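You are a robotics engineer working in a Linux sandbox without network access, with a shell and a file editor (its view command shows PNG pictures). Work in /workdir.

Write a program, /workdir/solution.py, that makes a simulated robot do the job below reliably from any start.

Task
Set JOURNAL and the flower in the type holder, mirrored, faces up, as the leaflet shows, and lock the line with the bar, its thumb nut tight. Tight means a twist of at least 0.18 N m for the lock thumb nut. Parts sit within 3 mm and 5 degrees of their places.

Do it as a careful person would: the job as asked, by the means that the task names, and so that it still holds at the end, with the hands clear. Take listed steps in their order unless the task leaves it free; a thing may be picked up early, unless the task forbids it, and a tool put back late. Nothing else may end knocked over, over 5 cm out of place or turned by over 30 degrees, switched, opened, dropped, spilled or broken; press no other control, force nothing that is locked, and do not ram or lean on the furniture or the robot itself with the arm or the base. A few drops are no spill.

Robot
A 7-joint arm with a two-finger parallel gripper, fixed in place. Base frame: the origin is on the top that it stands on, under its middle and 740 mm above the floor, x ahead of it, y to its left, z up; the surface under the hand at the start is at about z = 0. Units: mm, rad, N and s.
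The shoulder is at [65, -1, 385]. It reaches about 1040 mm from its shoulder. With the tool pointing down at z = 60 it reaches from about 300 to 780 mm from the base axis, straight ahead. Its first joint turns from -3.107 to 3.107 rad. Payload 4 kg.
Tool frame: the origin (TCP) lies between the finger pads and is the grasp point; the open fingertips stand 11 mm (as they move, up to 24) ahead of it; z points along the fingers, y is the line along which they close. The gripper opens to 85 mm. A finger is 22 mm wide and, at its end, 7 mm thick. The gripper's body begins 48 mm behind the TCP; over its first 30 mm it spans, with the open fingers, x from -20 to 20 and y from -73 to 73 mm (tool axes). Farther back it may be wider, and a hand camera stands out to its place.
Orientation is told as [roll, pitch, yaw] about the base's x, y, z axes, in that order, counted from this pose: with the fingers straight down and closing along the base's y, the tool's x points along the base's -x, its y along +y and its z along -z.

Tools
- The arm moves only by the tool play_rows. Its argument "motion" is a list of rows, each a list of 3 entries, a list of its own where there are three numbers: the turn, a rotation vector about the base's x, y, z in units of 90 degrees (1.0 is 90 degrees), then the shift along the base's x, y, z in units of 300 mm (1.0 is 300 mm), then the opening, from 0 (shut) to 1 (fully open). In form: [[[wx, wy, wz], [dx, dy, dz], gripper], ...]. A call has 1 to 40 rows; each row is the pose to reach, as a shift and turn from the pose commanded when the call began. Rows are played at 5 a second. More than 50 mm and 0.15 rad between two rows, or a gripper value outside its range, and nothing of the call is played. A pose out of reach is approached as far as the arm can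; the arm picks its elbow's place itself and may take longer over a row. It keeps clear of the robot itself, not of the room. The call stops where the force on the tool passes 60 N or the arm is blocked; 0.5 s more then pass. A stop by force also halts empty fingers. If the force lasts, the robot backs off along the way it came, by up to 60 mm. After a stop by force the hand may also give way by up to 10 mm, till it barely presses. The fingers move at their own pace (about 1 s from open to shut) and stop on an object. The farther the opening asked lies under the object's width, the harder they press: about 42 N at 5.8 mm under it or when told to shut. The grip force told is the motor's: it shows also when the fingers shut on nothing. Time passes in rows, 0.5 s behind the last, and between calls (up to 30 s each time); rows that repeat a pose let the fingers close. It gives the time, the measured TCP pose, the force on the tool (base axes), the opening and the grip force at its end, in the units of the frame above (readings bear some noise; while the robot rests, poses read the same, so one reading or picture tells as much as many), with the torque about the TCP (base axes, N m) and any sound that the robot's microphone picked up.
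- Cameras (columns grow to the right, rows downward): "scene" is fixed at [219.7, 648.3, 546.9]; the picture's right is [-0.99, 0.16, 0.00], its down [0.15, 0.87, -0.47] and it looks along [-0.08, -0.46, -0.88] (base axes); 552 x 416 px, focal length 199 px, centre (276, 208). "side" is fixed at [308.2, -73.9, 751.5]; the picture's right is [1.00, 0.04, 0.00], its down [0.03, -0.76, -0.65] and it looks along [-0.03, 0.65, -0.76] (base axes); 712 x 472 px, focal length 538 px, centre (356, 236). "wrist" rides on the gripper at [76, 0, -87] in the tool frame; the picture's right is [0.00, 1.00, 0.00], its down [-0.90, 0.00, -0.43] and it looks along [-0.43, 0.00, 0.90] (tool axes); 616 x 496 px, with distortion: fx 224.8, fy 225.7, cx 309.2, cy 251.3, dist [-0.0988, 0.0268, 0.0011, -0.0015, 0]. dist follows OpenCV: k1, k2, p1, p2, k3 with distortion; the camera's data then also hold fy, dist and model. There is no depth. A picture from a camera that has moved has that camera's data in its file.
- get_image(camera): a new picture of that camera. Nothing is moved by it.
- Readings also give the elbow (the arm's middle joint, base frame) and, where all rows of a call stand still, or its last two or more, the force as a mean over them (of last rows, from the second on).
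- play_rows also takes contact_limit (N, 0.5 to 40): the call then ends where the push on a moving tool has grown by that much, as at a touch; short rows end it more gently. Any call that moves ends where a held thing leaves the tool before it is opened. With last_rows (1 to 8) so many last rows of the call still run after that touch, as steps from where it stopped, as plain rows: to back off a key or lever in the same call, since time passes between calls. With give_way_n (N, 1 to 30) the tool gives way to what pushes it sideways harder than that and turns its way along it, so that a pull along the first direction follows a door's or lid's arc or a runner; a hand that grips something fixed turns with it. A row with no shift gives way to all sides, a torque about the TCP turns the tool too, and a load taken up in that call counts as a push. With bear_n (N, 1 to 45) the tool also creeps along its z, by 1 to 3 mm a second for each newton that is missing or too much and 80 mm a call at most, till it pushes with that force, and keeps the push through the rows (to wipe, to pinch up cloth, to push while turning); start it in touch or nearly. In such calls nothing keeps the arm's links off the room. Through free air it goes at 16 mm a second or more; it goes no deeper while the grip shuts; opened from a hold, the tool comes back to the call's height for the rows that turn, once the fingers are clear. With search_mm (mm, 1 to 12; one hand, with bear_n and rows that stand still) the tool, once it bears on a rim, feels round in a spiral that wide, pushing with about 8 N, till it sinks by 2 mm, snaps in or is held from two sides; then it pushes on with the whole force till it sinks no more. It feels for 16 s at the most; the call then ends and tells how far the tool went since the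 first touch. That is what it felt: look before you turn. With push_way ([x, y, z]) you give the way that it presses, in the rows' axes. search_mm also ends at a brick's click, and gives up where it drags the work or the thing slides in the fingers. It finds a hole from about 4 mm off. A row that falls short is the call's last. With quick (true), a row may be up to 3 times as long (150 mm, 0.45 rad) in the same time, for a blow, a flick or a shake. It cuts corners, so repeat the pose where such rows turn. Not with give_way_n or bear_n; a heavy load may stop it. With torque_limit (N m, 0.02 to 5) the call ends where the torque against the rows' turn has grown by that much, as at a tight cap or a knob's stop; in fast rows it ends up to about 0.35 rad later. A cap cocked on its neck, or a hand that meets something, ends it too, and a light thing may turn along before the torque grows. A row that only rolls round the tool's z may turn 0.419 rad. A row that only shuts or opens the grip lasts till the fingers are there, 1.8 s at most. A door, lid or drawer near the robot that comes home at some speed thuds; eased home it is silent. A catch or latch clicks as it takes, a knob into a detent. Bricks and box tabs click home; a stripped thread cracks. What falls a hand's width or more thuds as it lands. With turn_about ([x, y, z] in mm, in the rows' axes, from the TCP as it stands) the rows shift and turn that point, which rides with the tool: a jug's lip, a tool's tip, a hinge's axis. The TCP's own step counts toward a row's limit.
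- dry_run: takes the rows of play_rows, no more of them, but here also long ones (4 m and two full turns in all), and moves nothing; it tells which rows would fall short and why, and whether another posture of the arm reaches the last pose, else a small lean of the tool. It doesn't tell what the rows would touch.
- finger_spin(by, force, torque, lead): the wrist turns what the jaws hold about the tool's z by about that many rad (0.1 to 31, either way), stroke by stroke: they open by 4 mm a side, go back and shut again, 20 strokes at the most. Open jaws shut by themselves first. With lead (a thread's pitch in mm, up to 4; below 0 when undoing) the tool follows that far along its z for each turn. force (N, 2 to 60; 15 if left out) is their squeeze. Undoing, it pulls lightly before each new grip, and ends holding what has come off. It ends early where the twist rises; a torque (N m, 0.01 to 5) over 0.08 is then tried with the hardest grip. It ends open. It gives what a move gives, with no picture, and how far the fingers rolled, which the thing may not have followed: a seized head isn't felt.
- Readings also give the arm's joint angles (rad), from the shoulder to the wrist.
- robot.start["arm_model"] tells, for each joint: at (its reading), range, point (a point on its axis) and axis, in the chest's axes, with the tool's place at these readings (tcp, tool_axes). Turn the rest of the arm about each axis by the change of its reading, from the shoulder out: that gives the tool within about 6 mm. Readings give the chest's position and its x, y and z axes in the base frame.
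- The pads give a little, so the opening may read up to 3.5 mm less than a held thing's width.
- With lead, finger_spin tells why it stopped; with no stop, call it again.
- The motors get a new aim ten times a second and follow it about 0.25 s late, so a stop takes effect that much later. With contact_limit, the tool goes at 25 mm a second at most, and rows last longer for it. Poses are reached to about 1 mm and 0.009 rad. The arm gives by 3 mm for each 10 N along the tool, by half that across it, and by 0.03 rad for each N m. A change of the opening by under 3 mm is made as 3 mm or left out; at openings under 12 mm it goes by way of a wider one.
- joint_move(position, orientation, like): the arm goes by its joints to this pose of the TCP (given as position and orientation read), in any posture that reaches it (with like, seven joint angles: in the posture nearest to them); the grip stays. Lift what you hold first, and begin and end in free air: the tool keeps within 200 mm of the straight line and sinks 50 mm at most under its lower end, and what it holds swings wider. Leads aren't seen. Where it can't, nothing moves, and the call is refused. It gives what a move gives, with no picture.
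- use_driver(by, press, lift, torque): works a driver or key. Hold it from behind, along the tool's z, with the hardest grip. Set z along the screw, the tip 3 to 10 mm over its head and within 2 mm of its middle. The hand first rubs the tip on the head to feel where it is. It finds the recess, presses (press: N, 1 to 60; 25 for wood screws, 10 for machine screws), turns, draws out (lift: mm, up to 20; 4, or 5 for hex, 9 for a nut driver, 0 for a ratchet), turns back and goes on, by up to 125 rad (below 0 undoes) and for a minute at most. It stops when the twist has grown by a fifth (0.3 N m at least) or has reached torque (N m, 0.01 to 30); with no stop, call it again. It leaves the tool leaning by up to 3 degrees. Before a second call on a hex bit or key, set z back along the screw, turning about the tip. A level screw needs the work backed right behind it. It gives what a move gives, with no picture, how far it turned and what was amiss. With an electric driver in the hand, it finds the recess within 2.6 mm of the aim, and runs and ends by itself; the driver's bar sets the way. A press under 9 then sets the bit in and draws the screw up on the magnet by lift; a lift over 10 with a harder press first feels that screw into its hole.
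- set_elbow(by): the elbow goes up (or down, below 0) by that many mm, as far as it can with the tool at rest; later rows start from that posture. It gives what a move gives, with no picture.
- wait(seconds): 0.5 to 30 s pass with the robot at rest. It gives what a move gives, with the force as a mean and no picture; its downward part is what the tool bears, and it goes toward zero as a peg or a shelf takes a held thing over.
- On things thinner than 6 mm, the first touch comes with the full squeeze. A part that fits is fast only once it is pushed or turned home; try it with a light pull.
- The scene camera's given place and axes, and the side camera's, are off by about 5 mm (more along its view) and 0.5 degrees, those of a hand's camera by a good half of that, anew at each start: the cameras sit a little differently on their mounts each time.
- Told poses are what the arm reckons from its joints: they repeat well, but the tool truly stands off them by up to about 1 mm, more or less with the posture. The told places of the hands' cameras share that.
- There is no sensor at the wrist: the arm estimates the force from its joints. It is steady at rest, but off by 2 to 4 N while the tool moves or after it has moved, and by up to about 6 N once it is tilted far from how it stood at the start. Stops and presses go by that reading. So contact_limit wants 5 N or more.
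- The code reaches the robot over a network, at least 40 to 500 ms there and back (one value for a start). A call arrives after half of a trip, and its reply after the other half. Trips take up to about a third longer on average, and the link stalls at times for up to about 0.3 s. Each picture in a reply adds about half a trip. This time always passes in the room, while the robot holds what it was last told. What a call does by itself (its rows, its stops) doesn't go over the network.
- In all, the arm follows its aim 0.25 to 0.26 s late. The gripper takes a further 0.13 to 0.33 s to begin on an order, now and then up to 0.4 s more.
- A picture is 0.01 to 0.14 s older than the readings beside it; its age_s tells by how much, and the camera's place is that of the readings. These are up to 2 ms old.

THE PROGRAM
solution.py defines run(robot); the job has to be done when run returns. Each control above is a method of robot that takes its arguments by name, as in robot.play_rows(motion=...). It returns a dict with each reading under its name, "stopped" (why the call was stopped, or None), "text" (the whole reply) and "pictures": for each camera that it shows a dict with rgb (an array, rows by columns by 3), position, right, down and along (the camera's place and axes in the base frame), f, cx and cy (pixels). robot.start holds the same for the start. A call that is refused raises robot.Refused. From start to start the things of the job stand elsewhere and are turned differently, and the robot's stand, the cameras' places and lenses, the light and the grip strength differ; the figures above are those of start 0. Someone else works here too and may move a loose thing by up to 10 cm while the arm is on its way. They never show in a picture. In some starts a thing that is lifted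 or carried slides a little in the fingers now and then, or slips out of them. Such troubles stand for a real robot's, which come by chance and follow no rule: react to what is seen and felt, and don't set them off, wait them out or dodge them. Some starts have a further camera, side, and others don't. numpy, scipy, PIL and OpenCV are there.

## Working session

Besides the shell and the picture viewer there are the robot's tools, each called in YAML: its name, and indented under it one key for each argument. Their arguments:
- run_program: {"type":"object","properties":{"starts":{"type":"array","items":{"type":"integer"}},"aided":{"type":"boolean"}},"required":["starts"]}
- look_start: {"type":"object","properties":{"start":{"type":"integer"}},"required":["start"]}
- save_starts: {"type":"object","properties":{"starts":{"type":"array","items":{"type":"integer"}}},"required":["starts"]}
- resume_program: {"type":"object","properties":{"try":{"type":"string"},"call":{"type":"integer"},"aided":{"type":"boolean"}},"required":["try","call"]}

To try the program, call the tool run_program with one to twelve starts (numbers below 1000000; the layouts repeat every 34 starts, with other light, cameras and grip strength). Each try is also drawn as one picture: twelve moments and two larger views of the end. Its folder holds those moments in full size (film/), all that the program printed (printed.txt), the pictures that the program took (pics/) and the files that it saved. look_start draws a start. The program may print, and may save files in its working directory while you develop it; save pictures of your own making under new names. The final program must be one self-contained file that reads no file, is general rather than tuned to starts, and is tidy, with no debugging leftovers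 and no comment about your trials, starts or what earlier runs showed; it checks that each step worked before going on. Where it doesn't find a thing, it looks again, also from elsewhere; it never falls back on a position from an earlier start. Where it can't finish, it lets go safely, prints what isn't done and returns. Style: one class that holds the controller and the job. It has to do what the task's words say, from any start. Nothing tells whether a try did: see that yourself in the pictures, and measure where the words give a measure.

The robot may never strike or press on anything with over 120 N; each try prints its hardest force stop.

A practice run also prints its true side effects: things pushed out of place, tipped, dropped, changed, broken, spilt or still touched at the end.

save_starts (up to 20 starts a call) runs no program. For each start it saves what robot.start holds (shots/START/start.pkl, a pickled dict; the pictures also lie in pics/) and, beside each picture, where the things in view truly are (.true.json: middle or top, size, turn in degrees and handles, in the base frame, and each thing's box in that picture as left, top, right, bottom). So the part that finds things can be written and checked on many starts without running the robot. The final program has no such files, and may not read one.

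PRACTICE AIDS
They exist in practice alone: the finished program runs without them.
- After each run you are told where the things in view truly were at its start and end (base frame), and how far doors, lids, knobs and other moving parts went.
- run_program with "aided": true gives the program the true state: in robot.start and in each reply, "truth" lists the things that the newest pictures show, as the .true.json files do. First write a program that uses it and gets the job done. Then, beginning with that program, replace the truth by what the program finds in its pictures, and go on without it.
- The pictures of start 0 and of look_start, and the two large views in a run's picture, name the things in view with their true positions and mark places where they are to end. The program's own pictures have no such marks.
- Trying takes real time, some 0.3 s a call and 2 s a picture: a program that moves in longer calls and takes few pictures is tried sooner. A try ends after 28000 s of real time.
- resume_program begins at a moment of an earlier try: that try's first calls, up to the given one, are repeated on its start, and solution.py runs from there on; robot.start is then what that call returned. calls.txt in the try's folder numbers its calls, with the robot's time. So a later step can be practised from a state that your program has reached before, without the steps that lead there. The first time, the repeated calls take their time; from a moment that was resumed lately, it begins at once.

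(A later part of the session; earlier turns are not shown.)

run_program:
  starts: [34020,35279,36538,37797,39056,40315,41574,42833,44092,45351,46610,47869]

```text
start 34020: the program ran to its end; ended at 730 s after 282 calls; force stops 0; side effects: none; picture: runs/055_start34020/film.png
truly, at the start (base frame, mm): letter j type middle [788.0, 283.0, 17.0], turned -19.0 degrees; letter o type middle [729.0, 252.0, 17.0], turned -19.0 degrees; letter u type middle [670.0, 221.0, 17.0], turned -19.0 degrees; letter r type middle [773.0, 237.0, 17.0], turned -19.0 degrees; letter n type middle [686.0, 266.0, 17.0], turned -19.0 degrees; letter a type middle [657.0, 327.0, 17.0], turned -19.0 degrees; letter l type middle [642.0, 281.0, 17.0], turned -19.0 degrees; flower type middle [714.0, 206.0, 17.0], turned -19.0 degrees; lock bar middle [473.0, 329.0, 5.0], turned 59.0 degrees; lock thumb nut middle [391.0, 32.0, 6.0], turned 82.0 degrees; leaflet middle [426.0, 508.0, 133.0], turned -3.0 degrees; foil proof board middle [90.0, 436.0, 2.0], turned 6.0 degrees; letter t type middle [627.0, 236.0, 17.0], turned -19.0 degrees
truly, at the end (base frame, mm): letter j type middle [532.0, 207.0, 52.0], turned 0.0 degrees; letter o type middle [518.0, 207.0, 52.0], turned 0.0 degrees; letter u type middle [503.0, 207.0, 52.0], turned 0.0 degrees; letter r type middle [488.0, 207.0, 52.0], turned 0.0 degrees; letter n type middle [473.0, 206.0, 52.0], turned 1.0 degrees; letter a type middle [456.0, 206.0, 52.0], turned 1.0 degrees; letter l type middle [441.0, 206.0, 52.0], turned 0.0 degrees; flower type middle [426.0, 206.0, 52.0], turned 0.0 degrees; lock bar middle [385.0, 206.0, 44.0], turned 0.0 degrees; lock thumb nut middle [375.0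, 206.0, 55.0], turned 155.0 degrees; letter t type middle [627.0, 236.0, 17.0], turned -19.0 degrees; leaflet middle [426.0, 508.0, 133.0], turned -3.0 degrees; letter d type middle [701.0, 312.0, 17.0], turned -19.0 degrees; type case middle [707.0, 259.0, 6.0], turned -19.0 degrees; letter e type middle [744.0, 297.0, 17.0], turned -19.0 degrees

start 35279: the program ran to its end; ended at 813 s after 383 calls; force stops 0; side effects: none; picture: runs/055_start35279/film.png
truly, at the start (base frame, mm): letter j type middle [731.0, 97.0, 17.0], turned 27.0 degrees; letter o type middle [711.0, 34.0, 17.0], turned 27.0 degrees; letter u type middle [692.0, -30.0, 17.0], turned 27.0 degrees; letter r type middle [752.0, 54.0, 17.0], turned 27.0 degrees; letter n type middle [670.0, 13.0, 17.0], turned 27.0 degrees; letter a type middle [607.0, 35.0, 17.0], turned 27.0 degrees; letter l type middle [629.0, -8.0, 17.0], turned 27.0 degrees; flower type middle [733.0, -9.0, 17.0], turned 27.0 degrees; lock bar middle [335.0, 73.0, 5.0], turned -53.0 degrees; lock thumb nut middle [244.0, 72.0, 6.0], turned 130.0 degrees
truly, at the end (base frame, mm): letter j type middle [582.0, 156.0, 52.0], turned 0.0 degrees; letter o type middle [568.0, 156.0, 52.0], turned 0.0 degrees; letter u type middle [552.0, 156.0, 52.0], turned 0.0 degrees; letter r type middle [538.0, 157.0, 52.0], turned 0.0 degrees; letter n type middle [523.0, 157.0, 52.0], turned 0.0 degrees; letter a type middle [506.0, 156.0, 52.0], turned 0.0 degrees; letter l type middle [491.0, 157.0, 52.0], turned 0.0 degrees; flower type middle [476.0, 157.0, 52.0], turned 0.0 degrees; lock bar middle [434.0, 156.0, 44.0], turned 0.0 degrees; lock thumb nut middle [425.0, 156.0, 55.0], turned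 -110.0 degrees; leaflet middle [529.0, 343.0, 133.0], turned -14.0 degrees; letter d type middle [648.0, 56.0, 17.0], turned 27.0 degrees; letter e type middle [689.0, 76.0, 17.0], turned 27.0 degrees; type case middle [691.0, 23.0, 6.0], turned 27.0 degrees; letter t type middle [651.0, -51.0, 17.0], turned 27.0 degrees

start 36538: the program ran to its end; ended at 690 s after 301 calls; force stops 0; side effects: none; picture: runs/055_start36538/film.png
truly, at the start (base frame, mm): letter j type middle [730.0, 86.0, 17.0], turned 3.0 degrees; letter o type middle [687.0, 36.0, 17.0], turned 3.0 degrees; letter u type middle [643.0, -15.0, 17.0], turned 3.0 degrees; letter r type middle [733.0, 38.0, 17.0], turned 3.0 degrees; letter n type middle [641.0, 33.0, 17.0], turned 3.0 degrees; letter a type middle [592.0, 78.0, 17.0], turned 3.0 degrees; letter l type middle [595.0, 30.0, 17.0], turned 3.0 degrees; flower type middle [689.0, -12.0, 17.0], turned 3.0 degrees; lock bar middle [329.0, 65.0, 5.0], turned 177.0 degrees; lock thumb nut middle [391.0, -11.0, 6.0], turned 5.0 degrees; leaflet middle [444.0, 367.0, 133.0], turned -6.0 degrees; letter d type middle [638.0, 81.0, 17.0], turned 3.0 degrees; letter e type middle [684.0, 83.0, 17.0], turned 3.0 degrees; letter t type middle [597.0, -18.0, 17.0], turned 3.0 degrees; type case middle [664.0, 34.0, 6.0], turned 3.0 degrees
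truly, at the end (base frame, mm): letter j type middle [482.0, 156.0, 52.0], turned 0.0 degrees; letter o type middle [468.0, 156.0, 52.0], turned 0.0 degrees; letter u type middle [453.0, 156.0, 52.0], turned 0.0 degrees; letter r type middle [438.0, 156.0, 52.0], turned 0.0 degrees; letter n type middle [423.0, 156.0, 52.0], turned 0.0 degrees; letter a type middle [406.0, 156.0, 52.0], turned 0.0 degrees; letter l type middle [391.0, 156.0, 52.0], turned 0.0 degrees; flower type middle [376.0, 156.0, 52.0], turned 0.0 degrees; lock bar middle [335.0, 156.0, 44.0], turned 0.0 degrees; lock thumb nut middle [325.0, 156.0, 55.0], turned 61.0 degrees; leaflet middle [444.0, 367.0, 133.0], turned -6.0 degrees; letter d type middle [638.0, 81.0, 17.0], turned 3.0 degrees; letter t type middle [597.0, -18.0, 17.0], turned 3.0 degrees; letter e type middle [684.0, 83.0, 17.0], turned 3.0 degrees; type case middle [664.0, 34.0, 6.0], turned 3.0 degrees

start 37797: the program ran to its end; ended at 743 s after 311 calls; force stops 0; side effects: none; picture: runs/055_start37797/film.png
truly, at the start (base frame, mm): letter j type middle [790.0, 237.0, 17.0], turned 13.0 degrees; letter o type middle [755.0, 179.0, 17.0], turned 13.0 degrees; letter u type middle [721.0, 122.0, 17.0], turned 13.0 degrees; letter r type middle [800.0, 190.0, 17.0], turned 13.0 degrees; letter n type middle [711.0, 169.0, 17.0], turned 13.0 degrees; letter a type middle [655.0, 206.0, 17.0], turned 13.0 degrees; letter l type middle [666.0, 159.0, 17.0], turned 13.0 degrees; flower type middle [766.0, 133.0, 17.0], turned 13.0 degrees; lock bar middle [332.0, 411.0, 5.0], turned -166.0 degrees; lock thumb nut middle [422.0, 111.0, 6.0], turned 139.0 degrees; letter d type middle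 [700.0, 216.0, 17.0], turned 13.0 degrees; letter t type middle [676.0, 112.0, 17.0], turned 13.0 degrees; letter e type middle [745.0, 226.0, 17.0], turned 13.0 degrees; type case middle [733.0, 174.0, 6.0], turned 13.0 degrees
truly, at the end (base frame, mm): letter j type middle [532.0, 256.0, 52.0], turned 0.0 degrees; letter o type middle [518.0, 256.0, 52.0], turned 0.0 degrees; letter u type middle [503.0, 256.0, 52.0], turned 0.0 degrees; letter r type middle [488.0, 256.0, 52.0], turned 0.0 degrees; letter n type middle [473.0, 256.0, 52.0], turned 0.0 degrees; letter a type middle [456.0, 256.0, 52.0], turned 0.0 degrees; letter l type middle [441.0, 256.0, 52.0], turned 0.0 degrees; flower type middle [426.0, 256.0, 52.0], turned 0.0 degrees; lock bar middle [384.0, 256.0, 44.0], turned 0.0 degrees; lock thumb nut middle [375.0, 256.0, 55.0], turned -147.0 degrees; letter d type middle [700.0, 216.0, 17.0], turned 13.0 degrees; letter t type middle [676.0, 112.0, 17.0], turned 13.0 degrees; leaflet middle [504.0, 593.0, 133.0], turned 3.0 degrees; letter e type middle [745.0, 226.0, 17.0], turned 13.0 degrees; type case middle [733.0, 174.0, 6.0], turned 13.0 degrees

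start 39056: the program ran to its end; ended at 733 s after 292 calls; force stops 0; side effects: none; picture: runs/055_start39056/film.png
truly, at the start (base frame, mm): letter j type middle [708.0, 332.0, 17.0], turned -10.0 degrees; letter o type middle [655.0, 293.0, 17.0], turned -10.0 degrees; letter u type middle [601.0, 253.0, 17.0], turned -10.0 degrees; letter r type middle [700.0, 285.0, 17.0], turned -10.0 degrees; letter n type middle [609.0, 300.0, 17.0], turned -10.0 degrees; letter a type middle [572.0, 356.0, 17.0], turned -10.0 degrees; letter l type middle [564.0, 308.0, 17.0], turned -10.0 degrees; flower type middle [647.0, 245.0, 17.0], turned -10.0 degrees; lock bar middle [254.0, 152.0, 5.0], turned 39.0 degrees; lock thumb nut middle [236.0, 371.0, 6.0], turned -9.0 degrees; leaflet middle [425.0, 584.0, 133.0], turned 6.0 degrees; letter t type middle [556.0, 261.0, 17.0], turned -10.0 degrees; letter d type middle [618.0, 348.0, 17.0], turned -10.0 degrees; type case middle [632.0, 297.0, 6.0], turned -10.0 degrees; letter e type middle [663.0, 340.0, 17.0], turned -10.0 degrees
truly, at the end (base frame, mm): letter j type middle [432.0, 256.0, 52.0], turned 0.0 degrees; letter o type middle [418.0, 256.0, 52.0], turned 0.0 degrees; letter u type middle [402.0, 256.0, 52.0], turned 0.0 degrees; letter r type middle [388.0, 256.0, 52.0], turned 0.0 degrees; letter n type middle [373.0, 256.0, 52.0], turned 0.0 degrees; letter a type middle [356.0, 256.0, 52.0], turned 0.0 degrees; letter l type middle [341.0, 256.0, 52.0], turned 0.0 degrees; flower type middle [326.0, 256.0, 52.0], turned 0.0 degrees; lock bar middle [285.0, 256.0, 44.0], turned 0.0 degrees; lock thumb nut middle [275.0, 256.0, 55.0], turned 26.0 degrees; letter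 t type middle [556.0, 261.0, 17.0], turned -10.0 degrees; leaflet middle [425.0, 584.0, 133.0], turned 6.0 degrees; letter d type middle [618.0, 348.0, 17.0], turned -10.0 degrees; type case middle [632.0, 297.0, 6.0], turned -10.0 degrees; letter e type middle [663.0, 340.0, 17.0], turned -10.0 degrees

start 40315: the program ran to its end; ended at 1167 s after 422 calls; force stops 0; side effects: none; picture: runs/055_start40315/film.png
truly, at the start (base frame, mm): letter j type middle [798.0, 253.0, 17.0], turned 17.0 degrees; letter o type middle [768.0, 194.0, 17.0], turned 17.0 degrees; letter u type middle [739.0, 134.0, 17.0], turned 17.0 degrees; letter r type middle [812.0, 207.0, 17.0], turned 17.0 degrees; letter n type middle [724.0, 180.0, 17.0], turned 17.0 degrees; letter a type middle [666.0, 213.0, 17.0], turned 17.0 degrees; letter l type middle [680.0, 167.0, 17.0], turned 17.0 degrees; flower type middle [782.0, 148.0, 17.0], turned 17.0 degrees; lock bar middle [262.0, 247.0, 5.0], turned 163.0 degrees; lock thumb nut middle [241.0, 343.0, 6.0], turned -164.0 degrees; leaflet middle [502.0, 442.0, 133.0], turned -6.0 degrees; letter t type middle [695.0, 121.0, 17.0], turned 17.0 degrees; letter d type middle [710.0, 226.0, 17.0], turned 17.0 degrees; letter e type middle [754.0, 240.0, 17.0], turned 17.0 degrees; type case middle [746.0, 187.0, 6.0], turned 17.0 degrees
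truly, at the end (base frame, mm): letter j type middle [532.0, 206.0, 52.0], turned 0.0 degrees; letter o type middle [518.0, 207.0, 52.0], turned 0.0 degrees; letter u type middle [503.0, 207.0, 52.0], turned 0.0 degrees; letter r type middle [488.0, 206.0, 52.0], turned 0.0 degrees; letter n type middle [473.0, 206.0, 52.0], turned 0.0 degrees; letter a type middle [456.0, 206.0, 52.0], turned 0.0 degrees; letter l type middle [441.0, 206.0, 52.0], turned 0.0 degrees; flower type middle [425.0, 206.0, 52.0], turned 0.0 degrees; lock bar middle [385.0, 206.0, 44.0], turned 0.0 degrees; lock thumb nut middle [375.0, 206.0, 55.0], turned -178.0 degrees; leaflet middle [502.0, 442.0, 133.0], turned -6.0 degrees; letter t type middle [695.0, 121.0, 17.0], turned 17.0 degrees; letter d type middle [710.0, 226.0, 17.0], turned 17.0 degrees; type case middle [746.0, 187.0, 6.0], turned 17.0 degrees; letter e type middle [754.0, 240.0, 17.0], turned 17.0 degrees

start 41574: the program ran to its end; ended at 697 s after 302 calls; force stops 0; side effects: none; picture: runs/055_start41574/film.png
truly, at the start (base frame, mm): letter j type middle [813.0, 177.0, 17.0], turned 2.0 degrees; letter o type middle [768.0, 127.0, 17.0], turned 2.0 degrees; letter u type middle [724.0, 78.0, 17.0], turned 2.0 degrees; letter r type middle [814.0, 129.0, 17.0], turned 2.0 degrees; letter n type middle [722.0, 126.0, 17.0], turned 2.0 degrees; letter a type middle [675.0, 172.0, 17.0], turned 2.0 degrees; letter l type middle [676.0, 124.0, 17.0], turned 2.0 degrees; flower type middle [770.0, 79.0, 17.0], turned 2.0 degrees; lock bar middle [286.0, 291.0, 5.0], turned 178.0 degrees; lock thumb nut middle [411.0, 300.0, 6.0], turned -71.0 degrees; letter t type middle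 [678.0, 76.0, 17.0], turned 2.0 degrees; letter d type middle [721.0, 174.0, 17.0], turned 2.0 degrees; type case middle [745.0, 127.0, 6.0], turned 2.0 degrees; letter e type middle [767.0, 175.0, 17.0], turned 2.0 degrees; leaflet middle [554.0, 448.0, 133.0], turned 4.0 degrees
truly, at the end (base frame, mm): letter j type middle [532.0, 156.0, 52.0], turned 0.0 degrees; letter o type middle [518.0, 156.0, 52.0], turned 0.0 degrees; letter u type middle [503.0, 156.0, 52.0], turned 0.0 degrees; letter r type middle [488.0, 156.0, 52.0], turned 0.0 degrees; letter n type middle [473.0, 156.0, 52.0], turned 0.0 degrees; letter a type middle [456.0, 156.0, 52.0], turned 0.0 degrees; letter l type middle [441.0, 156.0, 52.0], turned 0.0 degrees; flower type middle [426.0, 156.0, 52.0], turned 1.0 degrees; lock bar middle [385.0, 156.0, 44.0], turned 0.0 degrees; lock thumb nut middle [375.0, 156.0, 55.0], turned -135.0 degrees; letter t type middle [678.0, 76.0, 17.0], turned 2.0 degrees; leaflet middle [554.0, 448.0, 133.0], turned 4.0 degrees; letter d type middle [721.0, 174.0, 17.0], turned 2.0 degrees; type case middle [745.0, 127.0, 6.0], turned 2.0 degrees; letter e type middle [767.0, 175.0, 17.0], turned 2.0 degrees

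start 42833: the program ran to its end; ended at 723 s after 325 calls; force stops 0; side effects: none; picture: runs/055_start42833/film.png
truly, at the start (base frame, mm): letter j type middle [814.0, 39.0, 17.0], turned -34.0 degrees; letter o type middle [749.0, 25.0, 17.0], turned -34.0 degrees; letter u type middle [684.0, 11.0, 17.0], turned -34.0 degrees; letter r type middle [787.0, -1.0, 17.0], turned -34.0 degrees; letter n type middle [711.0, 51.0, 17.0], turned -34.0 degrees; letter a type middle [699.0, 116.0, 17.0], turned -34.0 degrees; letter l type middle [672.0, 76.0, 17.0], turned -34.0 degrees; flower type middle [722.0, -15.0, 17.0], turned -34.0 degrees; lock bar middle [366.0, 30.0, 5.0], turned 125.0 degrees; lock thumb nut middle [372.0, 287.0, 6.0], turned -65.0 degrees; letter t type middle [646.0, 36.0, 17.0], turned -34.0 degrees; letter d type middle [737.0, 90.0, 17.0], turned -34.0 degrees; type case middle [730.0, 38.0, 6.0], turned -34.0 degrees; letter e type middle [776.0, 65.0, 17.0], turned -34.0 degrees
truly, at the end (base frame, mm): letter j type middle [582.0, 156.0, 52.0], turned 0.0 degrees; letter o type middle [568.0, 156.0, 52.0], turned 0.0 degrees; letter u type middle [552.0, 156.0, 52.0], turned 0.0 degrees; letter r type middle [538.0, 156.0, 52.0], turned 0.0 degrees; letter n type middle [523.0, 156.0, 52.0], turned 0.0 degrees; letter a type middle [506.0, 156.0, 52.0], turned 0.0 degrees; letter l type middle [491.0, 156.0, 52.0], turned 0.0 degrees; flower type middle [475.0, 156.0, 52.0], turned 0.0 degrees; lock bar middle [435.0, 156.0, 44.0], turned 0.0 degrees; lock thumb nut middle [425.0, 156.0, 55.0], turned -10.0 degrees; letter t type middle [646.0, 36.0, 17.0], turned -34.0 degrees; leaflet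 middle [530.0, 452.0, 133.0], turned -5.0 degrees; letter d type middle [737.0, 90.0, 17.0], turned -34.0 degrees; type case middle [730.0, 38.0, 6.0], turned -34.0 degrees; letter e type middle [776.0, 65.0, 17.0], turned -34.0 degrees

start 44092: the program ran to its end; ended at 806 s after 383 calls; force stops 0; side effects: none; picture: runs/055_start44092/film.png
truly, at the start (base frame, mm): letter j type middle [765.0, 368.0, 17.0], turned -1.0 degrees; letter o type middle [718.0, 321.0, 17.0], turned -1.0 degrees; letter u type middle [671.0, 274.0, 17.0], turned -1.0 degrees; letter r type middle [764.0, 320.0, 17.0], turned -1.0 degrees; letter n type middle [672.0, 322.0, 17.0], turned -1.0 degrees; letter a type middle [627.0, 370.0, 17.0], turned -1.0 degrees; letter l type middle [626.0, 322.0, 17.0], turned -1.0 degrees; flower type middle [717.0, 273.0, 17.0], turned -1.0 degrees; lock bar middle [446.0, 381.0, 5.0], turned -39.0 degrees; lock thumb nut middle [160.0, 99.0, 6.0], turned -90.0 degrees; leaflet middle [433.0, 553.0, 133.0], turned -5.0 degrees; foil proof board middle [90.0, 486.0, 2.0], turned 6.0 degrees
truly, at the end (base frame, mm): letter j type middle [532.0, 257.0, 52.0], turned 0.0 degrees; letter o type middle [518.0, 257.0, 52.0], turned 0.0 degrees; letter u type middle [503.0, 256.0, 52.0], turned 1.0 degrees; letter r type middle [488.0, 257.0, 52.0], turned 0.0 degrees; letter n type middle [473.0, 256.0, 52.0], turned 0.0 degrees; letter a type middle [456.0, 256.0, 52.0], turned 0.0 degrees; letter l type middle [441.0, 256.0, 52.0], turned 0.0 degrees; flower type middle [426.0, 256.0, 52.0], turned 0.0 degrees; lock bar middle [385.0, 256.0, 44.0], turned 0.0 degrees; lock thumb nut middle [375.0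, 256.0, 55.0], turned -31.0 degrees; letter t type middle [625.0, 275.0, 17.0], turned -1.0 degrees; leaflet middle [433.0, 553.0, 133.0], turned -5.0 degrees; letter d type middle [673.0, 370.0, 17.0], turned -1.0 degrees; type case middle [695.0, 321.0, 6.0], turned -1.0 degrees; letter e type middle [719.0, 369.0, 17.0], turned -1.0 degrees

start 45351: the program ran to its end; ended at 732 s after 306 calls; force stops 0; side effects: none; picture: runs/055_start45351/film.png
truly, at the start (base frame, mm): letter j type middle [744.0, 244.0, 17.0], turned 13.0 degrees; letter o type middle [711.0, 187.0, 17.0], turned 13.0 degrees; letter u type middle [677.0, 130.0, 17.0], turned 13.0 degrees; letter r type middle [755.0, 198.0, 17.0], turned 13.0 degrees; letter n type middle [666.0, 177.0, 17.0], turned 13.0 degrees; letter a type middle [610.0, 213.0, 17.0], turned 13.0 degrees; letter l type middle [621.0, 166.0, 17.0], turned 13.0 degrees; flower type middle [722.0, 141.0, 17.0], turned 13.0 degrees; lock bar middle [367.0, 307.0, 5.0], turned 161.0 degrees; lock thumb nut middle [447.0, 110.0, 6.0], turned 26.0 degrees; letter t type middle [632.0, 120.0, 17.0], turned 13.0 degrees; letter d type middle [655.0, 223.0, 17.0], turned 13.0 degrees; type case middle [688.0, 182.0, 6.0], turned 13.0 degrees; letter e type middle [700.0, 234.0, 17.0], turned 13.0 degrees
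truly, at the end (base frame, mm): letter j type middle [482.0, 206.0, 52.0], turned 0.0 degrees; letter o type middle [468.0, 206.0, 52.0], turned 0.0 degrees; letter u type middle [453.0, 207.0, 52.0], turned 0.0 degrees; letter r type middle [438.0, 206.0, 52.0], turned 1.0 degrees; letter n type middle [423.0, 206.0, 52.0], turned 0.0 degrees; letter a type middle [406.0, 206.0, 52.0], turned 0.0 degrees; letter l type middle [390.0, 206.0, 52.0], turned 0.0 degrees; flower type middle [375.0, 206.0, 52.0], turned 1.0 degrees; lock bar middle [334.0, 206.0, 44.0], turned 1.0 degrees; lock thumb nut middle [325.0, 206.0, 55.0], turned 100.0 degrees; letter t type middle [632.0, 119.0, 17.0], turned 13.0 degrees; letter d type middle [655.0, 223.0, 17.0], turned 13.0 degrees; leaflet middle [349.0, 543.0, 133.0], turned 0.0 degrees; type case middle [688.0, 182.0, 6.0], turned 13.0 degrees; letter e type middle [700.0, 234.0, 17.0], turned 13.0 degrees

start 46610: the program ran to its end; ended at 757 s after 304 calls; force stops 0; side effects: none; picture: runs/055_start46610/film.png
truly, at the start (base frame, mm): letter j type middle [709.0, 204.0, 17.0], turned -4.0 degrees; letter o type middle [659.0, 160.0, 17.0], turned -4.0 degrees; letter u type middle [610.0, 116.0, 17.0], turned -4.0 degrees; letter r type middle [705.0, 157.0, 17.0], turned -4.0 degrees; letter n type middle [613.0, 164.0, 17.0], turned -4.0 degrees; letter a type middle [571.0, 215.0, 17.0], turned -4.0 degrees; letter l type middle [568.0, 167.0, 17.0], turned -4.0 degrees; flower type middle [656.0, 112.0, 17.0], turned -4.0 degrees; lock bar middle [227.0, 408.0, 5.0], turned 116.0 degrees; lock thumb nut middle [264.0, 300.0, 6.0], turned 84.0 degrees; leaflet middle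 [505.0, 504.0, 133.0], turned -6.0 degrees; foil proof board middle [40.0, 436.0, 2.0], turned 6.0 degrees
truly, at the end (base frame, mm): letter j type middle [482.0, 206.0, 52.0], turned 0.0 degrees; letter o type middle [468.0, 206.0, 52.0], turned 0.0 degrees; letter u type middle [452.0, 206.0, 52.0], turned 0.0 degrees; letter r type middle [438.0, 206.0, 52.0], turned 0.0 degrees; letter n type middle [423.0, 206.0, 52.0], turned 0.0 degrees; letter a type middle [406.0, 206.0, 52.0], turned 0.0 degrees; letter l type middle [392.0, 206.0, 52.0], turned 0.0 degrees; flower type middle [376.0, 206.0, 52.0], turned 0.0 degrees; lock bar middle [335.0, 206.0, 44.0], turned 0.0 degrees; lock thumb nut middle [325.0, 206.0, 55.0], turned 110.0 degrees; letter t type middle [564.0, 119.0, 17.0], turned -4.0 degrees; letter d type middle [617.0, 212.0, 17.0], turned -4.0 degrees; type case middle [636.0, 162.0, 6.0], turned -4.0 degrees; leaflet middle [505.0, 504.0, 133.0], turned -6.0 degrees; letter e type middle [663.0, 208.0, 17.0], turned -4.0 degrees

start 47869: the program ran to its end; ended at 738 s after 314 calls; force stops 0; side effects: none; picture: runs/055_start47869/film.png
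truly, at the start (base frame, mm): letter j type middle [684.0, 262.0, 17.0], turned 6.0 degrees; letter o type middle [643.0, 210.0, 17.0], turned 6.0 degrees; letter u type middle [602.0, 157.0, 17.0], turned 6.0 degrees; letter r type middle [689.0, 214.0, 17.0], turned 6.0 degrees; letter n type middle [598.0, 205.0, 17.0], turned 6.0 degrees; letter a type middle [547.0, 248.0, 17.0], turned 6.0 degrees; letter l type middle [552.0, 200.0, 17.0], turned 6.0 degrees; flower type middle [648.0, 162.0, 17.0], turned 6.0 degrees; lock bar middle [240.0, 256.0, 5.0], turned -67.0 degrees; lock thumb nut middle [189.0, 143.0, 6.0], turned 103.0 degrees; letter t type middle [557.0, 153.0, 17.0], turned 6.0 degrees
truly, at the end (base frame, mm): letter j type middle [432.0, 157.0, 52.0], turned 0.0 degrees; letter o type middle [418.0, 156.0, 52.0], turned 0.0 degrees; letter u type middle [403.0, 156.0, 52.0], turned 0.0 degrees; letter r type middle [388.0, 157.0, 52.0], turned 0.0 degrees; letter n type middle [373.0, 157.0, 52.0], turned 0.0 degrees; letter a type middle [356.0, 157.0, 52.0], turned 0.0 degrees; letter l type middle [341.0, 157.0, 52.0], turned 0.0 degrees; flower type middle [326.0, 156.0, 52.0], turned 0.0 degrees; lock bar middle [284.0, 156.0, 44.0], turned 0.0 degrees; lock thumb nut middle [275.0, 156.0, 55.0], turned 105.0 degrees; letter t type middle [557.0, 153.0, 17.0], turned 6.0 degrees; letter d type middle [593.0, 253.0, 17.0], turned 6.0 degrees; leaflet middle [362.0, 480.0, 133.0], turned 5.0 degrees; type case middle [620.0, 207.0, 6.0], turned 6.0 degrees; letter e type middle [639.0, 257.0, 17.0], turned 6.0 degrees
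```

```bash
cd /workdir; python summ.py 055 | sed 's/ttt*/t+/g'; cat runs/055*/printed.txt; grep -n "===== nut" -A400 runs/055_start40315/log.txt | cut -c1-200 | grep -v "set_grip<spin\|move<spin\| spin " | head -70
```

```text
055_start34020 J:Sp[9.2][9.6] O:p U:p R:p N:p A:p L:p flo:p bar:p[-20.0] nut:p[-5.1]t+TT | END [] cpu 21 
055_start35279 J:Sp O:p U:p[3.4] R:p N:p A:p L:p flo:p bar:p[-19.5]d4 nut:iiSpg[0.1]p!iSp!iSp!iSp[-4.6]t+TTd2 | END [] cpu 30 
055_start36538 J:Sp O:ppp U:p R:p N:p A:p L:p flo:p bar:p[-19.7] nut:p[-5.2]t+TTd2 | END [] cpu 24 
055_start37797 J:Sp O:p U:p R:p N:p A:p L:p flo:p bar:p[-19.8] nut:p[-4.9]t+TT | END [] cpu 20 
055_start39056 J:Sp O:p U:p R:p N:p A:p L:p flo:p bar:p[-20.5] nut:p[-0.5][-4.8]t+TT | END [] cpu 20 
055_start40315 J:Sp O:p U:p[2.5] R:pp N:p A:p L:p flo:p bar:iSp[-19.8] nut:iSp[-5.0]t+Tt+TT | END [] cpu 24 
055_start41574 J:Sp O:xx?Sp U:p R:p N:p A:p L:p flo:p bar:p[-19.8] nut:p[-4.7]t+TTd1 | END [] cpu 31 
055_start42833 J:Sp[2.1] O:p U:p R:xx?Sp N:p A:p L:p flo:p bar:p[-19.9] nut:p!iSp[-4.8]t+TT | END [] cpu 29 
055_start44092 J:Sp O:pp U:p R:pp N:p A:p L:p flo:p bar:p[-20.3] nut:iiiiiSpg[0.2]p[-5.0]t+TT | END [] cpu 31 
055_start45351 J:Sp O:p U:p R:p N:p A:p L:p flo:p bar:p[-20.2] nut:p[-4.9]t+TT | END [] cpu 19 
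055_start46610 J:Sp O:p U:p R:p!Sp[2.4] N:p A:p L:p flo:p bar:p[-20.2] nut:p[-5.0]t+TT | END [] cpu 30 
055_start47869 J:Sp[2.3] O:p U:p R:p N:p A:p L:p flo:p bar:p[-19.9] nut:pg!iSpg[0.2]p[-5.1]t+TT | END [] cpu 25 
251:===== nut
252-202 329s  travel<search [414.3, 189.4, 180.2] e[ 0.2 -0.3  0.2] F [0.3, 1.3, 0.1] o 27.6 0.1 j 0.2 -0.2 0.6 j7 0.2 el [240. 126. 744.] 
253-203 pic 42 search
254-   SUSPECTS (-205.0 137.2 0.0|-0.2 t0.0) 0.93 (-194.2 130.8 0.0|-0.2 t0.0) 0.82 (36.0 -18.6 28.0|-0.2 t0.0) 0.71
255-205 332s  travel<inspect [203.4, 275.6, 105.4] e[-0.8  0.2  0.4] F [-0.3, -0.4, 0.8] o 27.6 0.0 j 0.0 -0.1 0.2 j7 0.1 el [175. 222. 723.] 
256-206 pic 43 inspect<search
257-208 335s  travel<end_views [104.9, 283.5, 94.8] e[-0.5 -0.3 -0.2] F [0.4, 1.7, 0.5] o 27.6 0.1 j 0.0 -0.0 0.1 j7 0.2 el [104. 254. 717.] 
258-209 pic 44 end_views<inspect
259-   INSPECT True [0.98, 0.98, 0.92, 0.92] None None
260-   SEARCH nut (-203.8 138.0 0.0|0.1 t0.0) missing [] None
261-   PLAN nut (0.0 0.0 26.6|90.0 t0.0) fits
262-211 338s  travel [241.4, 317.9, 101.4] e[ 0.6 -0.6 -0.2] F [-0.7, 0.5, 0.0] o 40.8 0.1 j -0.0 0.1 0.3 j7 0.4 el [206. 225. 709.] 
263-212 pic 45 sight
264-   SIGHT nut True [0.91, 0.92] (-203.9 138.0 0.0|-0.1 t0.0) 
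265-213 341s  feel<pick [241.0, 343.9, 65.9] e[ 0.5  0.3 -0.7] F [-0.8, 0.6, 0.3] o 40.8 0.1 j -0.0 0.1 0.3 j7 0.4 el [212. 261. 678.] 
266-214 344s  feel<pick [240.6, 343.9, 26.1] e[ 0.1  0.3 -0.5] F [-1.0, 0.0, 1.1] o 40.8 0.1 j -0.0 0.1 0.2 j7 0.4 el [223. 288. 645.] 
267-215 346s  set_grip<pick [240.6, 343.9, 26.3] e[ 0.1  0.3 -0.3] F [-0.9, 0.2, 1.0] o 24.4 22.0 j -0.0 0.1 0.2 j7 0.4 el [224. 288. 645.] 
268-216 348s  carry<carry_beside [374.6, 267.9, 61.9] e[ 0.1 -0.1  0.3] F [-0.1, 0.3, 0.4] o 24.4 23.0 j -0.2 0.3 0.4 j7 0.9 el [323. 170. 666.] 
269-217 351s  carry<onto_stud [374.4, 206.3, 94.8] e[-0.3  0.3  0.2] F [-0.5, 1.6, 0.0] o 24.4 22.9 j -0.2 0.4 0.3 j7 0.9 el [315. 115. 699.] 
270-218 pic 46 gauge<onto_stud
271-   GAUGE nut [0.98] (-70.2 -0.8 68.2|107.4 t0.1) held [-1.07  0.   26.61]  
272-219 352s  onto_stud<set_nut [375.0, 207.1, 91.6] e[0.6 0.  0. ] F [-0.8, 0.7, 0.5] o 24.4 22.9 j -0.2 0.4 0.3 j7 0.9 el [317. 117. 697.] 
273-220 354s  feel<lower [374.1, 207.0, 81.6] e[-0.3 -0.1  7. ] F [-1.6, 1.9, 0.7] o 24.4 22.7 j -0.2 0.4 0.3 j7 0.9 el [323. 123. 690.] ["stopped in row 5: the force on the tool changed by as much as
274-221 355s  lower<onto_stud [374.2, 207.0, 81.6] e[-0.2 -0.1 -0.2] F [-3.9, 1.0, 1.0] o 24.4 22.8 j -0.2 0.4 0.3 j7 0.9 el [323. 123. 689.] 
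275-   LOWER -5.0
276-222 364s finger_spin spin<screw_down [375.5, 205.9, 80.9]  F [-0.1, 1.1, 1.9] o 37.6 0.2 j 0.3 -0.6 0.3 j7 -0.7 el [273. 199. 688.] ['fingers rolled: 2.601', 'strokes: 2']
278-224 370s  spin<screw_down [374.1, 206.1, 78.4] e[-0.6  0.1  0.4] F [0.7, 0.6, -0.7] o 37.6 0.1 j -0.2 0.5 0.3 j7 0.8 el [331. 114. 686.] 
279-225 379s finger_spin spin<screw_down [373.8, 206.5, 77.9]  F [0.5, 0.0, 1.7] o 37.6 0.0 j 0.2 -0.6 0.3 j7 -0.8 el [279. 194. 687.] ['fingers rolled: 2.601', 'strokes: 2']
281-227 385s  spin<screw_down [375.0, 206.2, 77.5] e[ 0.3  0.2 -0.5] F [-0.7, 1.5, 0.6] o 37.6 0.1 j -0.2 0.6 0.3 j7 0.8 el [335. 110. 683.] 
282-228 395s finger_spin spin<screw_down [374.1, 206.5, 77.5]  F [-0.7, -0.2, 0.4] o 37.6 0.1 j 0.2 -0.5 0.3 j7 -0.8 el [280. 194. 687.] ['fingers rolled: 2.601', 'strokes: 2']
284-230 401s  spin<screw_down [374.9, 206.4, 77.6] e[ 0.2  0.4 -0.4] F [-0.1, 0.2, 0.4] o 37.2 0.1 j -0.3 0.6 0.3 j7 0.7 el [336. 108. 683.] 
285-231 410s finger_spin spin<screw_down [374.5, 206.3, 77.2]  F [-1.1, -0.3, 0.3] o 37.6 0.0 j 0.2 -0.5 0.3 j7 -0.8 el [281. 193. 686.] ['fingers rolled: 2.601', 'strokes: 2']
287-233 416s  spin<screw_down [374.4, 205.9, 78.3] e[-0.3 -0.1  0.3] F [-1.3, 0.8, 0.3] o 37.6 0.0 j -0.3 0.6 0.3 j7 0.7 el [337. 105. 683.] 
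288-234 425s finger_spin spin<screw_down [374.0, 206.6, 77.8]  F [-0.3, 0.5, 0.7] o 37.6 0.1 j 0.2 -0.5 0.3 j7 -0.8 el [281. 193. 687.] ['fingers rolled: 2.601', 'strokes: 2']
290-236 432s  spin<screw_down [375.5, 206.4, 78.2] e[0.8 0.4 0.2] F [-0.8, 0.9, 1.0] o 37.6 0.1 j -0.3 0.6 0.3 j7 0.7 el [337. 106. 683.] 
291-237 441s finger_spin spin<screw_down [374.3, 206.5, 77.8]  F [0.0, 0.2, 0.6] o 37.6 0.0 j 0.2 -0.5 0.3 j7 -0.8 el [281. 192. 687.] ['fingers rolled: 2.601', 'strokes: 2']
293-239 447s  spin<screw_down [375.0, 205.8, 77.8] e[ 0.3 -0.2 -0.2] F [-0.8, 0.9, 0.3] o 37.6 0.0 j -0.3 0.6 0.3 j7 0.7 el [339. 104. 682.] 
294-240 456s finger_spin spin<screw_down [373.7, 206.8, 77.6]  F [-1.1, 0.5, -0.4] o 37.6 0.0 j 0.2 -0.5 0.3 j7 -0.8 el [282. 190. 687.] ['fingers rolled: 2.601', 'strokes: 2']
296-242 462s  spin<screw_down [375.0, 206.0, 78.0] e[ 0.3 -0.   0. ] F [-0.7, 0.6, 0.7] o 37.6 0.1 j -0.3 0.6 0.3 j7 0.7 el [337. 106. 684.] 
297-243 471s finger_spin spin<screw_down [374.0, 206.6, 77.4]  F [-0.5, 0.1, -0.4] o 37.6 0.0 j 0.2 -0.5 0.3 j7 -0.8 el [281. 191. 687.] ['fingers rolled: 2.601', 'strokes: 2']
299-245 477s  spin<screw_down [374.7, 206.1, 78.1] e[-0.   0.1  0.1] F [-0.9, 1.3, 0.5] o 37.6 0.0 j -0.3 0.6 0.3 j7 0.7 el [338. 104. 683.] 
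300-246 486s finger_spin spin<screw_down [374.3, 206.5, 77.7]  F [0.8, 0.9, 0.5] o 38.0 0.0 j 0.2 -0.5 0.3 j7 -0.8 el [282. 192. 687.] ['fingers rolled: 2.601', 'strokes: 2']
302-248 493s  spin<screw_down [374.8, 206.4, 78.2] e[0.1 0.4 0.2] F [-0.4, 0.0, -0.3] o 38.0 0.0 j -0.3 0.6 0.3 j7 0.7 el [339. 103. 683.] 
303-249 502s finger_spin spin<screw_down [374.5, 206.2, 77.7]  F [-0.3, 0.5, 0.5] o 38.0 0.0 j 0.2 -0.5 0.3 j7 -0.8 el [283. 190. 687.] ['fingers rolled: 2.601', 'strokes: 2']
305-251 508s  spin<screw_down [375.1, 206.3, 78.0] e[0.4 0.3 0. ] F [0.0, 1.3, 0.6] o 38.0 0.1 j -0.3 0.6 0.3 j7 0.7 el [338. 104. 683.] 
306-252 517s finger_spin spin<screw_down [374.3, 206.3, 77.4]  F [-0.3, 0.1, 1.5] o 38.0 0.0 j 0.2 -0.5 0.3 j7 -0.8 el [282. 190. 687.] ['fingers rolled: 2.601', 'strokes: 2']
308-254 523s  spin<screw_down [374.9, 205.6, 78.1] e[ 0.2 -0.4  0.1] F [0.3, 0.4, 0.5] o 38.0 0.2 j -0.3 0.6 0.3 j7 0.7 el [338. 105. 683.] 
309-255 532s finger_spin spin<screw_down [373.9, 206.5, 77.7]  F [-0.6, 0.9, 0.7] o 38.0 0.0 j 0.2 -0.5 0.3 j7 -0.8 el [282. 191. 687.] ['fingers rolled: 2.601', 'strokes: 2']
311-257 539s  spin<screw_down [374.8, 206.6, 78.3] e[0.1 0.6 0.3] F [-0.1, -0.5, 1.0] o 38.0 0.0 j -0.3 0.6 0.3 j7 0.7 el [338. 104. 683.] 
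312-258 548s finger_spin spin<screw_down [374.8, 206.0, 77.7]  F [-0.6, 0.8, 0.9] o 38.0 0.1 j 0.2 -0.5 0.3 j7 -0.8 el [283. 189. 688.] ['fingers rolled: 2.601', 'strokes: 2']
314-260 554s  spin<screw_down [374.5, 205.0, 78.1] e[-0.2 -1.   0.1] F [-0.7, 0.9, 1.8] o 38.0 0.0 j -0.3 0.6 0.3 j7 0.7 el [340. 101. 682.] 
315-261 563s finger_spin spin<screw_down [373.7, 206.5, 77.8]  F [0.2, 0.0, 0.8] o 38.0 0.0 j 0.2 -0.5 0.3 j7 -0.8 el [283. 189. 688.] ['fingers rolled: 2.601', 'strokes: 2']
317-263 569s  spin<screw_down [374.6, 206.1, 78.0] e[-0.1  0.1  0. ] F [-1.3, 0.2, 0.9] o 38.0 0.0 j -0.3 0.6 0.3 j7 0.7 el [337. 106. 683.] 
318-264 585s finger_spin spin<screw_down [374.1, 206.1, 77.8]  F [0.1, 0.2, -0.6] o 37.6 0.0 j 0.0 -0.1 0.3 j7 -0.3 el [301. 161. 690.] ['fingers rolled: 1.222', 'strokes: 3', 'stopped: the twist at t
320-266 590s  spin<screw_down [374.7, 205.8, 78.2] e[-0.  -0.2  0.2] F [0.2, 1.1, -0.4] o 37.6 0.1 j -0.3 0.6 0.3 j7 0.7 el [340. 101. 682.] 
321-267 591s  nut_is_down<screw_down [374.3, 206.1, 96.3] e[-0.4  0.1  0.3] F [0.7, 0.1, 1.8] o 37.6 0.1 j -0.3 0.6 0.4 j7 0.7 el [331.  88. 694.] 
322-268 593s  set_grip<nut_is_down [374.3, 206.1, 96.1] e[-0.4  0.1  0.1] F [0.8, 0.1, 2.0] o 0.0 19.0 j -0.3 0.6 0.4 j7 0.7 el [331.  88. 694.] 
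323-269 595s  feel<nut_is_down [374.4, 206.4, 85.1] e[-0.3  0.4  4.1] F [-0.7, 0.4, 0.9] o 0.0 12.9 j -0.3 0.6 0.4 j7 0.7 el [337.  97. 687.] ["stopped in row 7: the force on the tool changed by as mu
324-270 596s  nut_is_down<screw_down [374.4, 205.5, 95.8] e[-0.3 -0.5 -0.2] F [-0.3, -0.2, 0.7] o 0.0 18.9 j -0.3 0.6 0.4 j7 0.7 el [331.  88. 694.] 
325-271 598s  set_grip<nut_is_down [374.5, 205.5, 95.8] e[-0.2 -0.5 -0.2] F [-0.6, 0.4, 0.2] o 42.0 0.1 j -0.3 0.6 0.4 j7 0.7 el [332.  89. 694.] 
326-   NUT_IS_DOWN True
327-272 599s  tighten<screw_down [375.3, 205.4, 77.5] e[ 0.6 -0.6 -0.5] F [-0.9, -0.5, 2.3] o 42.0 0.3 j -0.3 0.6 0.4 j7 0.7 el [341. 102. 681.] 
328-273 601s  set_grip<tighten [374.8, 205.2, 77.4] e[ 0.1 -0.8 -0.6] F [-2.1, -1.0, 3.8] o 24.8 22.6 j -0.3 0.6 0.4 j7 0.7 el [340. 102. 681.] 
329-274 606s  tighten<screw_down [374.8, 205.8, 77.4] e[ 0.1 -0.2 -0.6] F [-1.1, -0.2, 1.7] o 24.8 23.2 j 0.2 -0.5 0.3 j7 -0.8 el [284. 188. 687.] 
330-275 608s  set_grip<tighten [374.9, 205.8, 77.4] e[ 0.2 -0.2 -0.6] F [-0.4, 0.4, 1.7] o 38.0 0.0 j 0.2 -0.5 0.3 j7 -0.8 el [284. 188. 687.] 
331-276 613s  tighten<screw_down [374.2, 205.5, 77.6] e[-0.5 -0.5 -0.4] F [0.7, 0.0, 0.8] o 38.0 0.0 j -0.3 0.7 0.3 j7 0.7 el [339. 104. 683.] 
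332-277 614s  set_grip<tighten [374.5, 205.7, 77.8] e[-0.2 -0.3 -0.2] F [0.2, 1.1, 0.4] o 24.8 22.8 j -0.3 0.7 0.3 j7 0.7 el [339. 104. 683.] 
333-278 619s  tighten<screw_down [375.2, 205.6, 77.4] e[ 0.5 -0.4 -0.6] F [-0.7, -1.2, 2.5] o 24.8 22.9 j 0.2 -0.5 0.3 j7 -0.8 el [286. 186. 687.] 
334-279 621s  set_grip<tighten [375.2, 205.7, 77.3] e[ 0.5 -0.3 -0.7] F [-0.3, 0.4, 0.9] o 38.0 0.1 j 0.2 -0.5 0.3 j7 -0.8 el [286. 186. 687.] 
335-280 626s  tighten<screw_down [374.5, 205.8, 78.2] e[-0.2 -0.2  0.2] F [-1.3, 1.0, -0.4] o 38.0 0.2 j -0.3 0.7 0.3 j7 0.7 el [338. 104. 683.] 
```

```bash
cd /workdir && grep "finger_spin\|NUT_IS\|TIGHTEN" runs/055_start40315/log.txt | tail -32 | sed 's/spin<//; s/ F \[.*\] o/ o/; s/ j -*[0-9].*el \[[^]]*\]//' | cut -c1-330; echo; for d in runs/055*; do echo $d $(grep "set_grip<tighten" $d/log.txt | head -1 | sed 's/.* o //' | cut -c1-10) $(grep finger_spin $d/log.txt | wc -l) $(grep finger_spin $d/log.txt | tail -1 | sed 's/.*rolled//' | cut -c1-160); done
```

```text
222 364s finger_spin screw_down [375.5, 205.9, 80.9]  o 37.6 0.2 ['fingers rolled: 2.601', 'strokes: 2']
225 379s finger_spin screw_down [373.8, 206.5, 77.9]  o 37.6 0.0 ['fingers rolled: 2.601', 'strokes: 2']
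228 395s finger_spin screw_down [374.1, 206.5, 77.5]  o 37.6 0.1 ['fingers rolled: 2.601', 'strokes: 2']
231 410s finger_spin screw_down [374.5, 206.3, 77.2]  o 37.6 0.0 ['fingers rolled: 2.601', 'strokes: 2']
234 425s finger_spin screw_down [374.0, 206.6, 77.8]  o 37.6 0.1 ['fingers rolled: 2.601', 'strokes: 2']
237 441s finger_spin screw_down [374.3, 206.5, 77.8]  o 37.6 0.0 ['fingers rolled: 2.601', 'strokes: 2']
240 456s finger_spin screw_down [373.7, 206.8, 77.6]  o 37.6 0.0 ['fingers rolled: 2.601', 'strokes: 2']
243 471s finger_spin screw_down [374.0, 206.6, 77.4]  o 37.6 0.0 ['fingers rolled: 2.601', 'strokes: 2']
246 486s finger_spin screw_down [374.3, 206.5, 77.7]  o 38.0 0.0 ['fingers rolled: 2.601', 'strokes: 2']
249 502s finger_spin screw_down [374.5, 206.2, 77.7]  o 38.0 0.0 ['fingers rolled: 2.601', 'strokes: 2']
252 517s finger_spin screw_down [374.3, 206.3, 77.4]  o 38.0 0.0 ['fingers rolled: 2.601', 'strokes: 2']
255 532s finger_spin screw_down [373.9, 206.5, 77.7]  o 38.0 0.0 ['fingers rolled: 2.601', 'strokes: 2']
258 548s finger_spin screw_down [374.8, 206.0, 77.7]  o 38.0 0.1 ['fingers rolled: 2.601', 'strokes: 2']
261 563s finger_spin screw_down [373.7, 206.5, 77.8]  o 38.0 0.0 ['fingers rolled: 2.601', 'strokes: 2']
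264 585s finger_spin screw_down [374.1, 206.1, 77.8]  o 37.6 0.0 ['fingers rolled: 1.222', 'strokes: 3', 'stopped: the twist at the wrist rose to the torque asked for']
   NUT_IS_DOWN True
329 804s finger_spin tighten [374.7, 205.8, 77.7]  o 37.6 0.2 ['fingers rolled: 2.601', 'strokes: 3']
332 830s finger_spin tighten [374.1, 206.3, 77.2]  o 37.6 0.0 ['fingers rolled: 2.601', 'strokes: 3']
335 845s finger_spin tighten [374.3, 206.3, 78.0]  o 37.6 0.0 ['fingers rolled: 2.601', 'strokes: 2']
339 863s finger_spin screw_down [374.9, 205.7, 77.4]  o 37.6 0.2 ['fingers rolled: 2.601', 'strokes: 2']
342 879s finger_spin screw_down [374.8, 205.9, 77.7]  o 37.6 0.1 ['fingers rolled: 2.601', 'strokes: 2']
345 913s finger_spin screw_down [374.5, 206.1, 77.2]  o 36.8 0.1 ['fingers rolled: 2.601', 'strokes: 5']
348 929s finger_spin screw_down [374.8, 205.7, 77.7]  o 37.6 0.1 ['fingers rolled: 2.601', 'strokes: 2']
351 947s finger_spin screw_down [374.4, 206.1, 78.6]  o 37.6 0.1 ['fingers rolled: 0.017', 'strokes: 2', 'stopped: the twist at the wrist rose to the torque asked for']
   NUT_IS_DOWN True
416 1158s finger_spin tighten [374.5, 206.6, 77.6]  o 37.6 0.0 ['fingers rolled: 0.035', 'strokes: 2', 'stopped: the twist at the wrist rose to the torque asked for']

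runs/055_start34020 25.0 44.2 16 : 0.0', 'strokes: 2', 'stopped: the twist at the wrist rose to the torque asked for']
runs/055_start35279 24.8 33.9 16 : 0.209', 'strokes: 2', 'stopped: the twist at the wrist rose to the torque asked for']
runs/055_start36538 24.8 42.4 16 : 0.017', 'strokes: 2', 'stopped: the twist at the wrist rose to the torque asked for']
runs/055_start37797 24.5 20.7 16 : 0.646', 'strokes: 2', 'stopped: the twist at the wrist rose to the torque asked for']
runs/055_start39056 24.9 31.5 16 : 0.367', 'strokes: 2', 'stopped: the twist at the wrist rose to the torque asked for']
runs/055_start40315 24.8 22.6 24 : 0.035', 'strokes: 2', 'stopped: the twist at the wrist rose to the torque asked for']
runs/055_start41574 23.9 34.9 16 : 0.035', 'strokes: 2', 'stopped: the twist at the wrist rose to the torque asked for']
runs/055_start42833 24.5 29.4 16 : 0.035', 'strokes: 2', 'stopped: the twist at the wrist rose to the torque asked for']
runs/055_start44092 24.6 24.1 16 : 0.192', 'strokes: 2', 'stopped: the twist at the wrist rose to the torque asked for']
runs/055_start45351 24.8 21.8 16 : 1.012', 'strokes: 4', 'stopped: the twist at the wrist rose to the torque asked for']
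runs/055_start46610 24.4 28.9 16 : 0.262', 'strokes: 2', 'stopped: the twist at the wrist rose to the torque asked for']
runs/055_start47869 24.4 41.5 16 : 0.0', 'strokes: 2', 'stopped: the twist at the wrist rose to the torque asked for']
```

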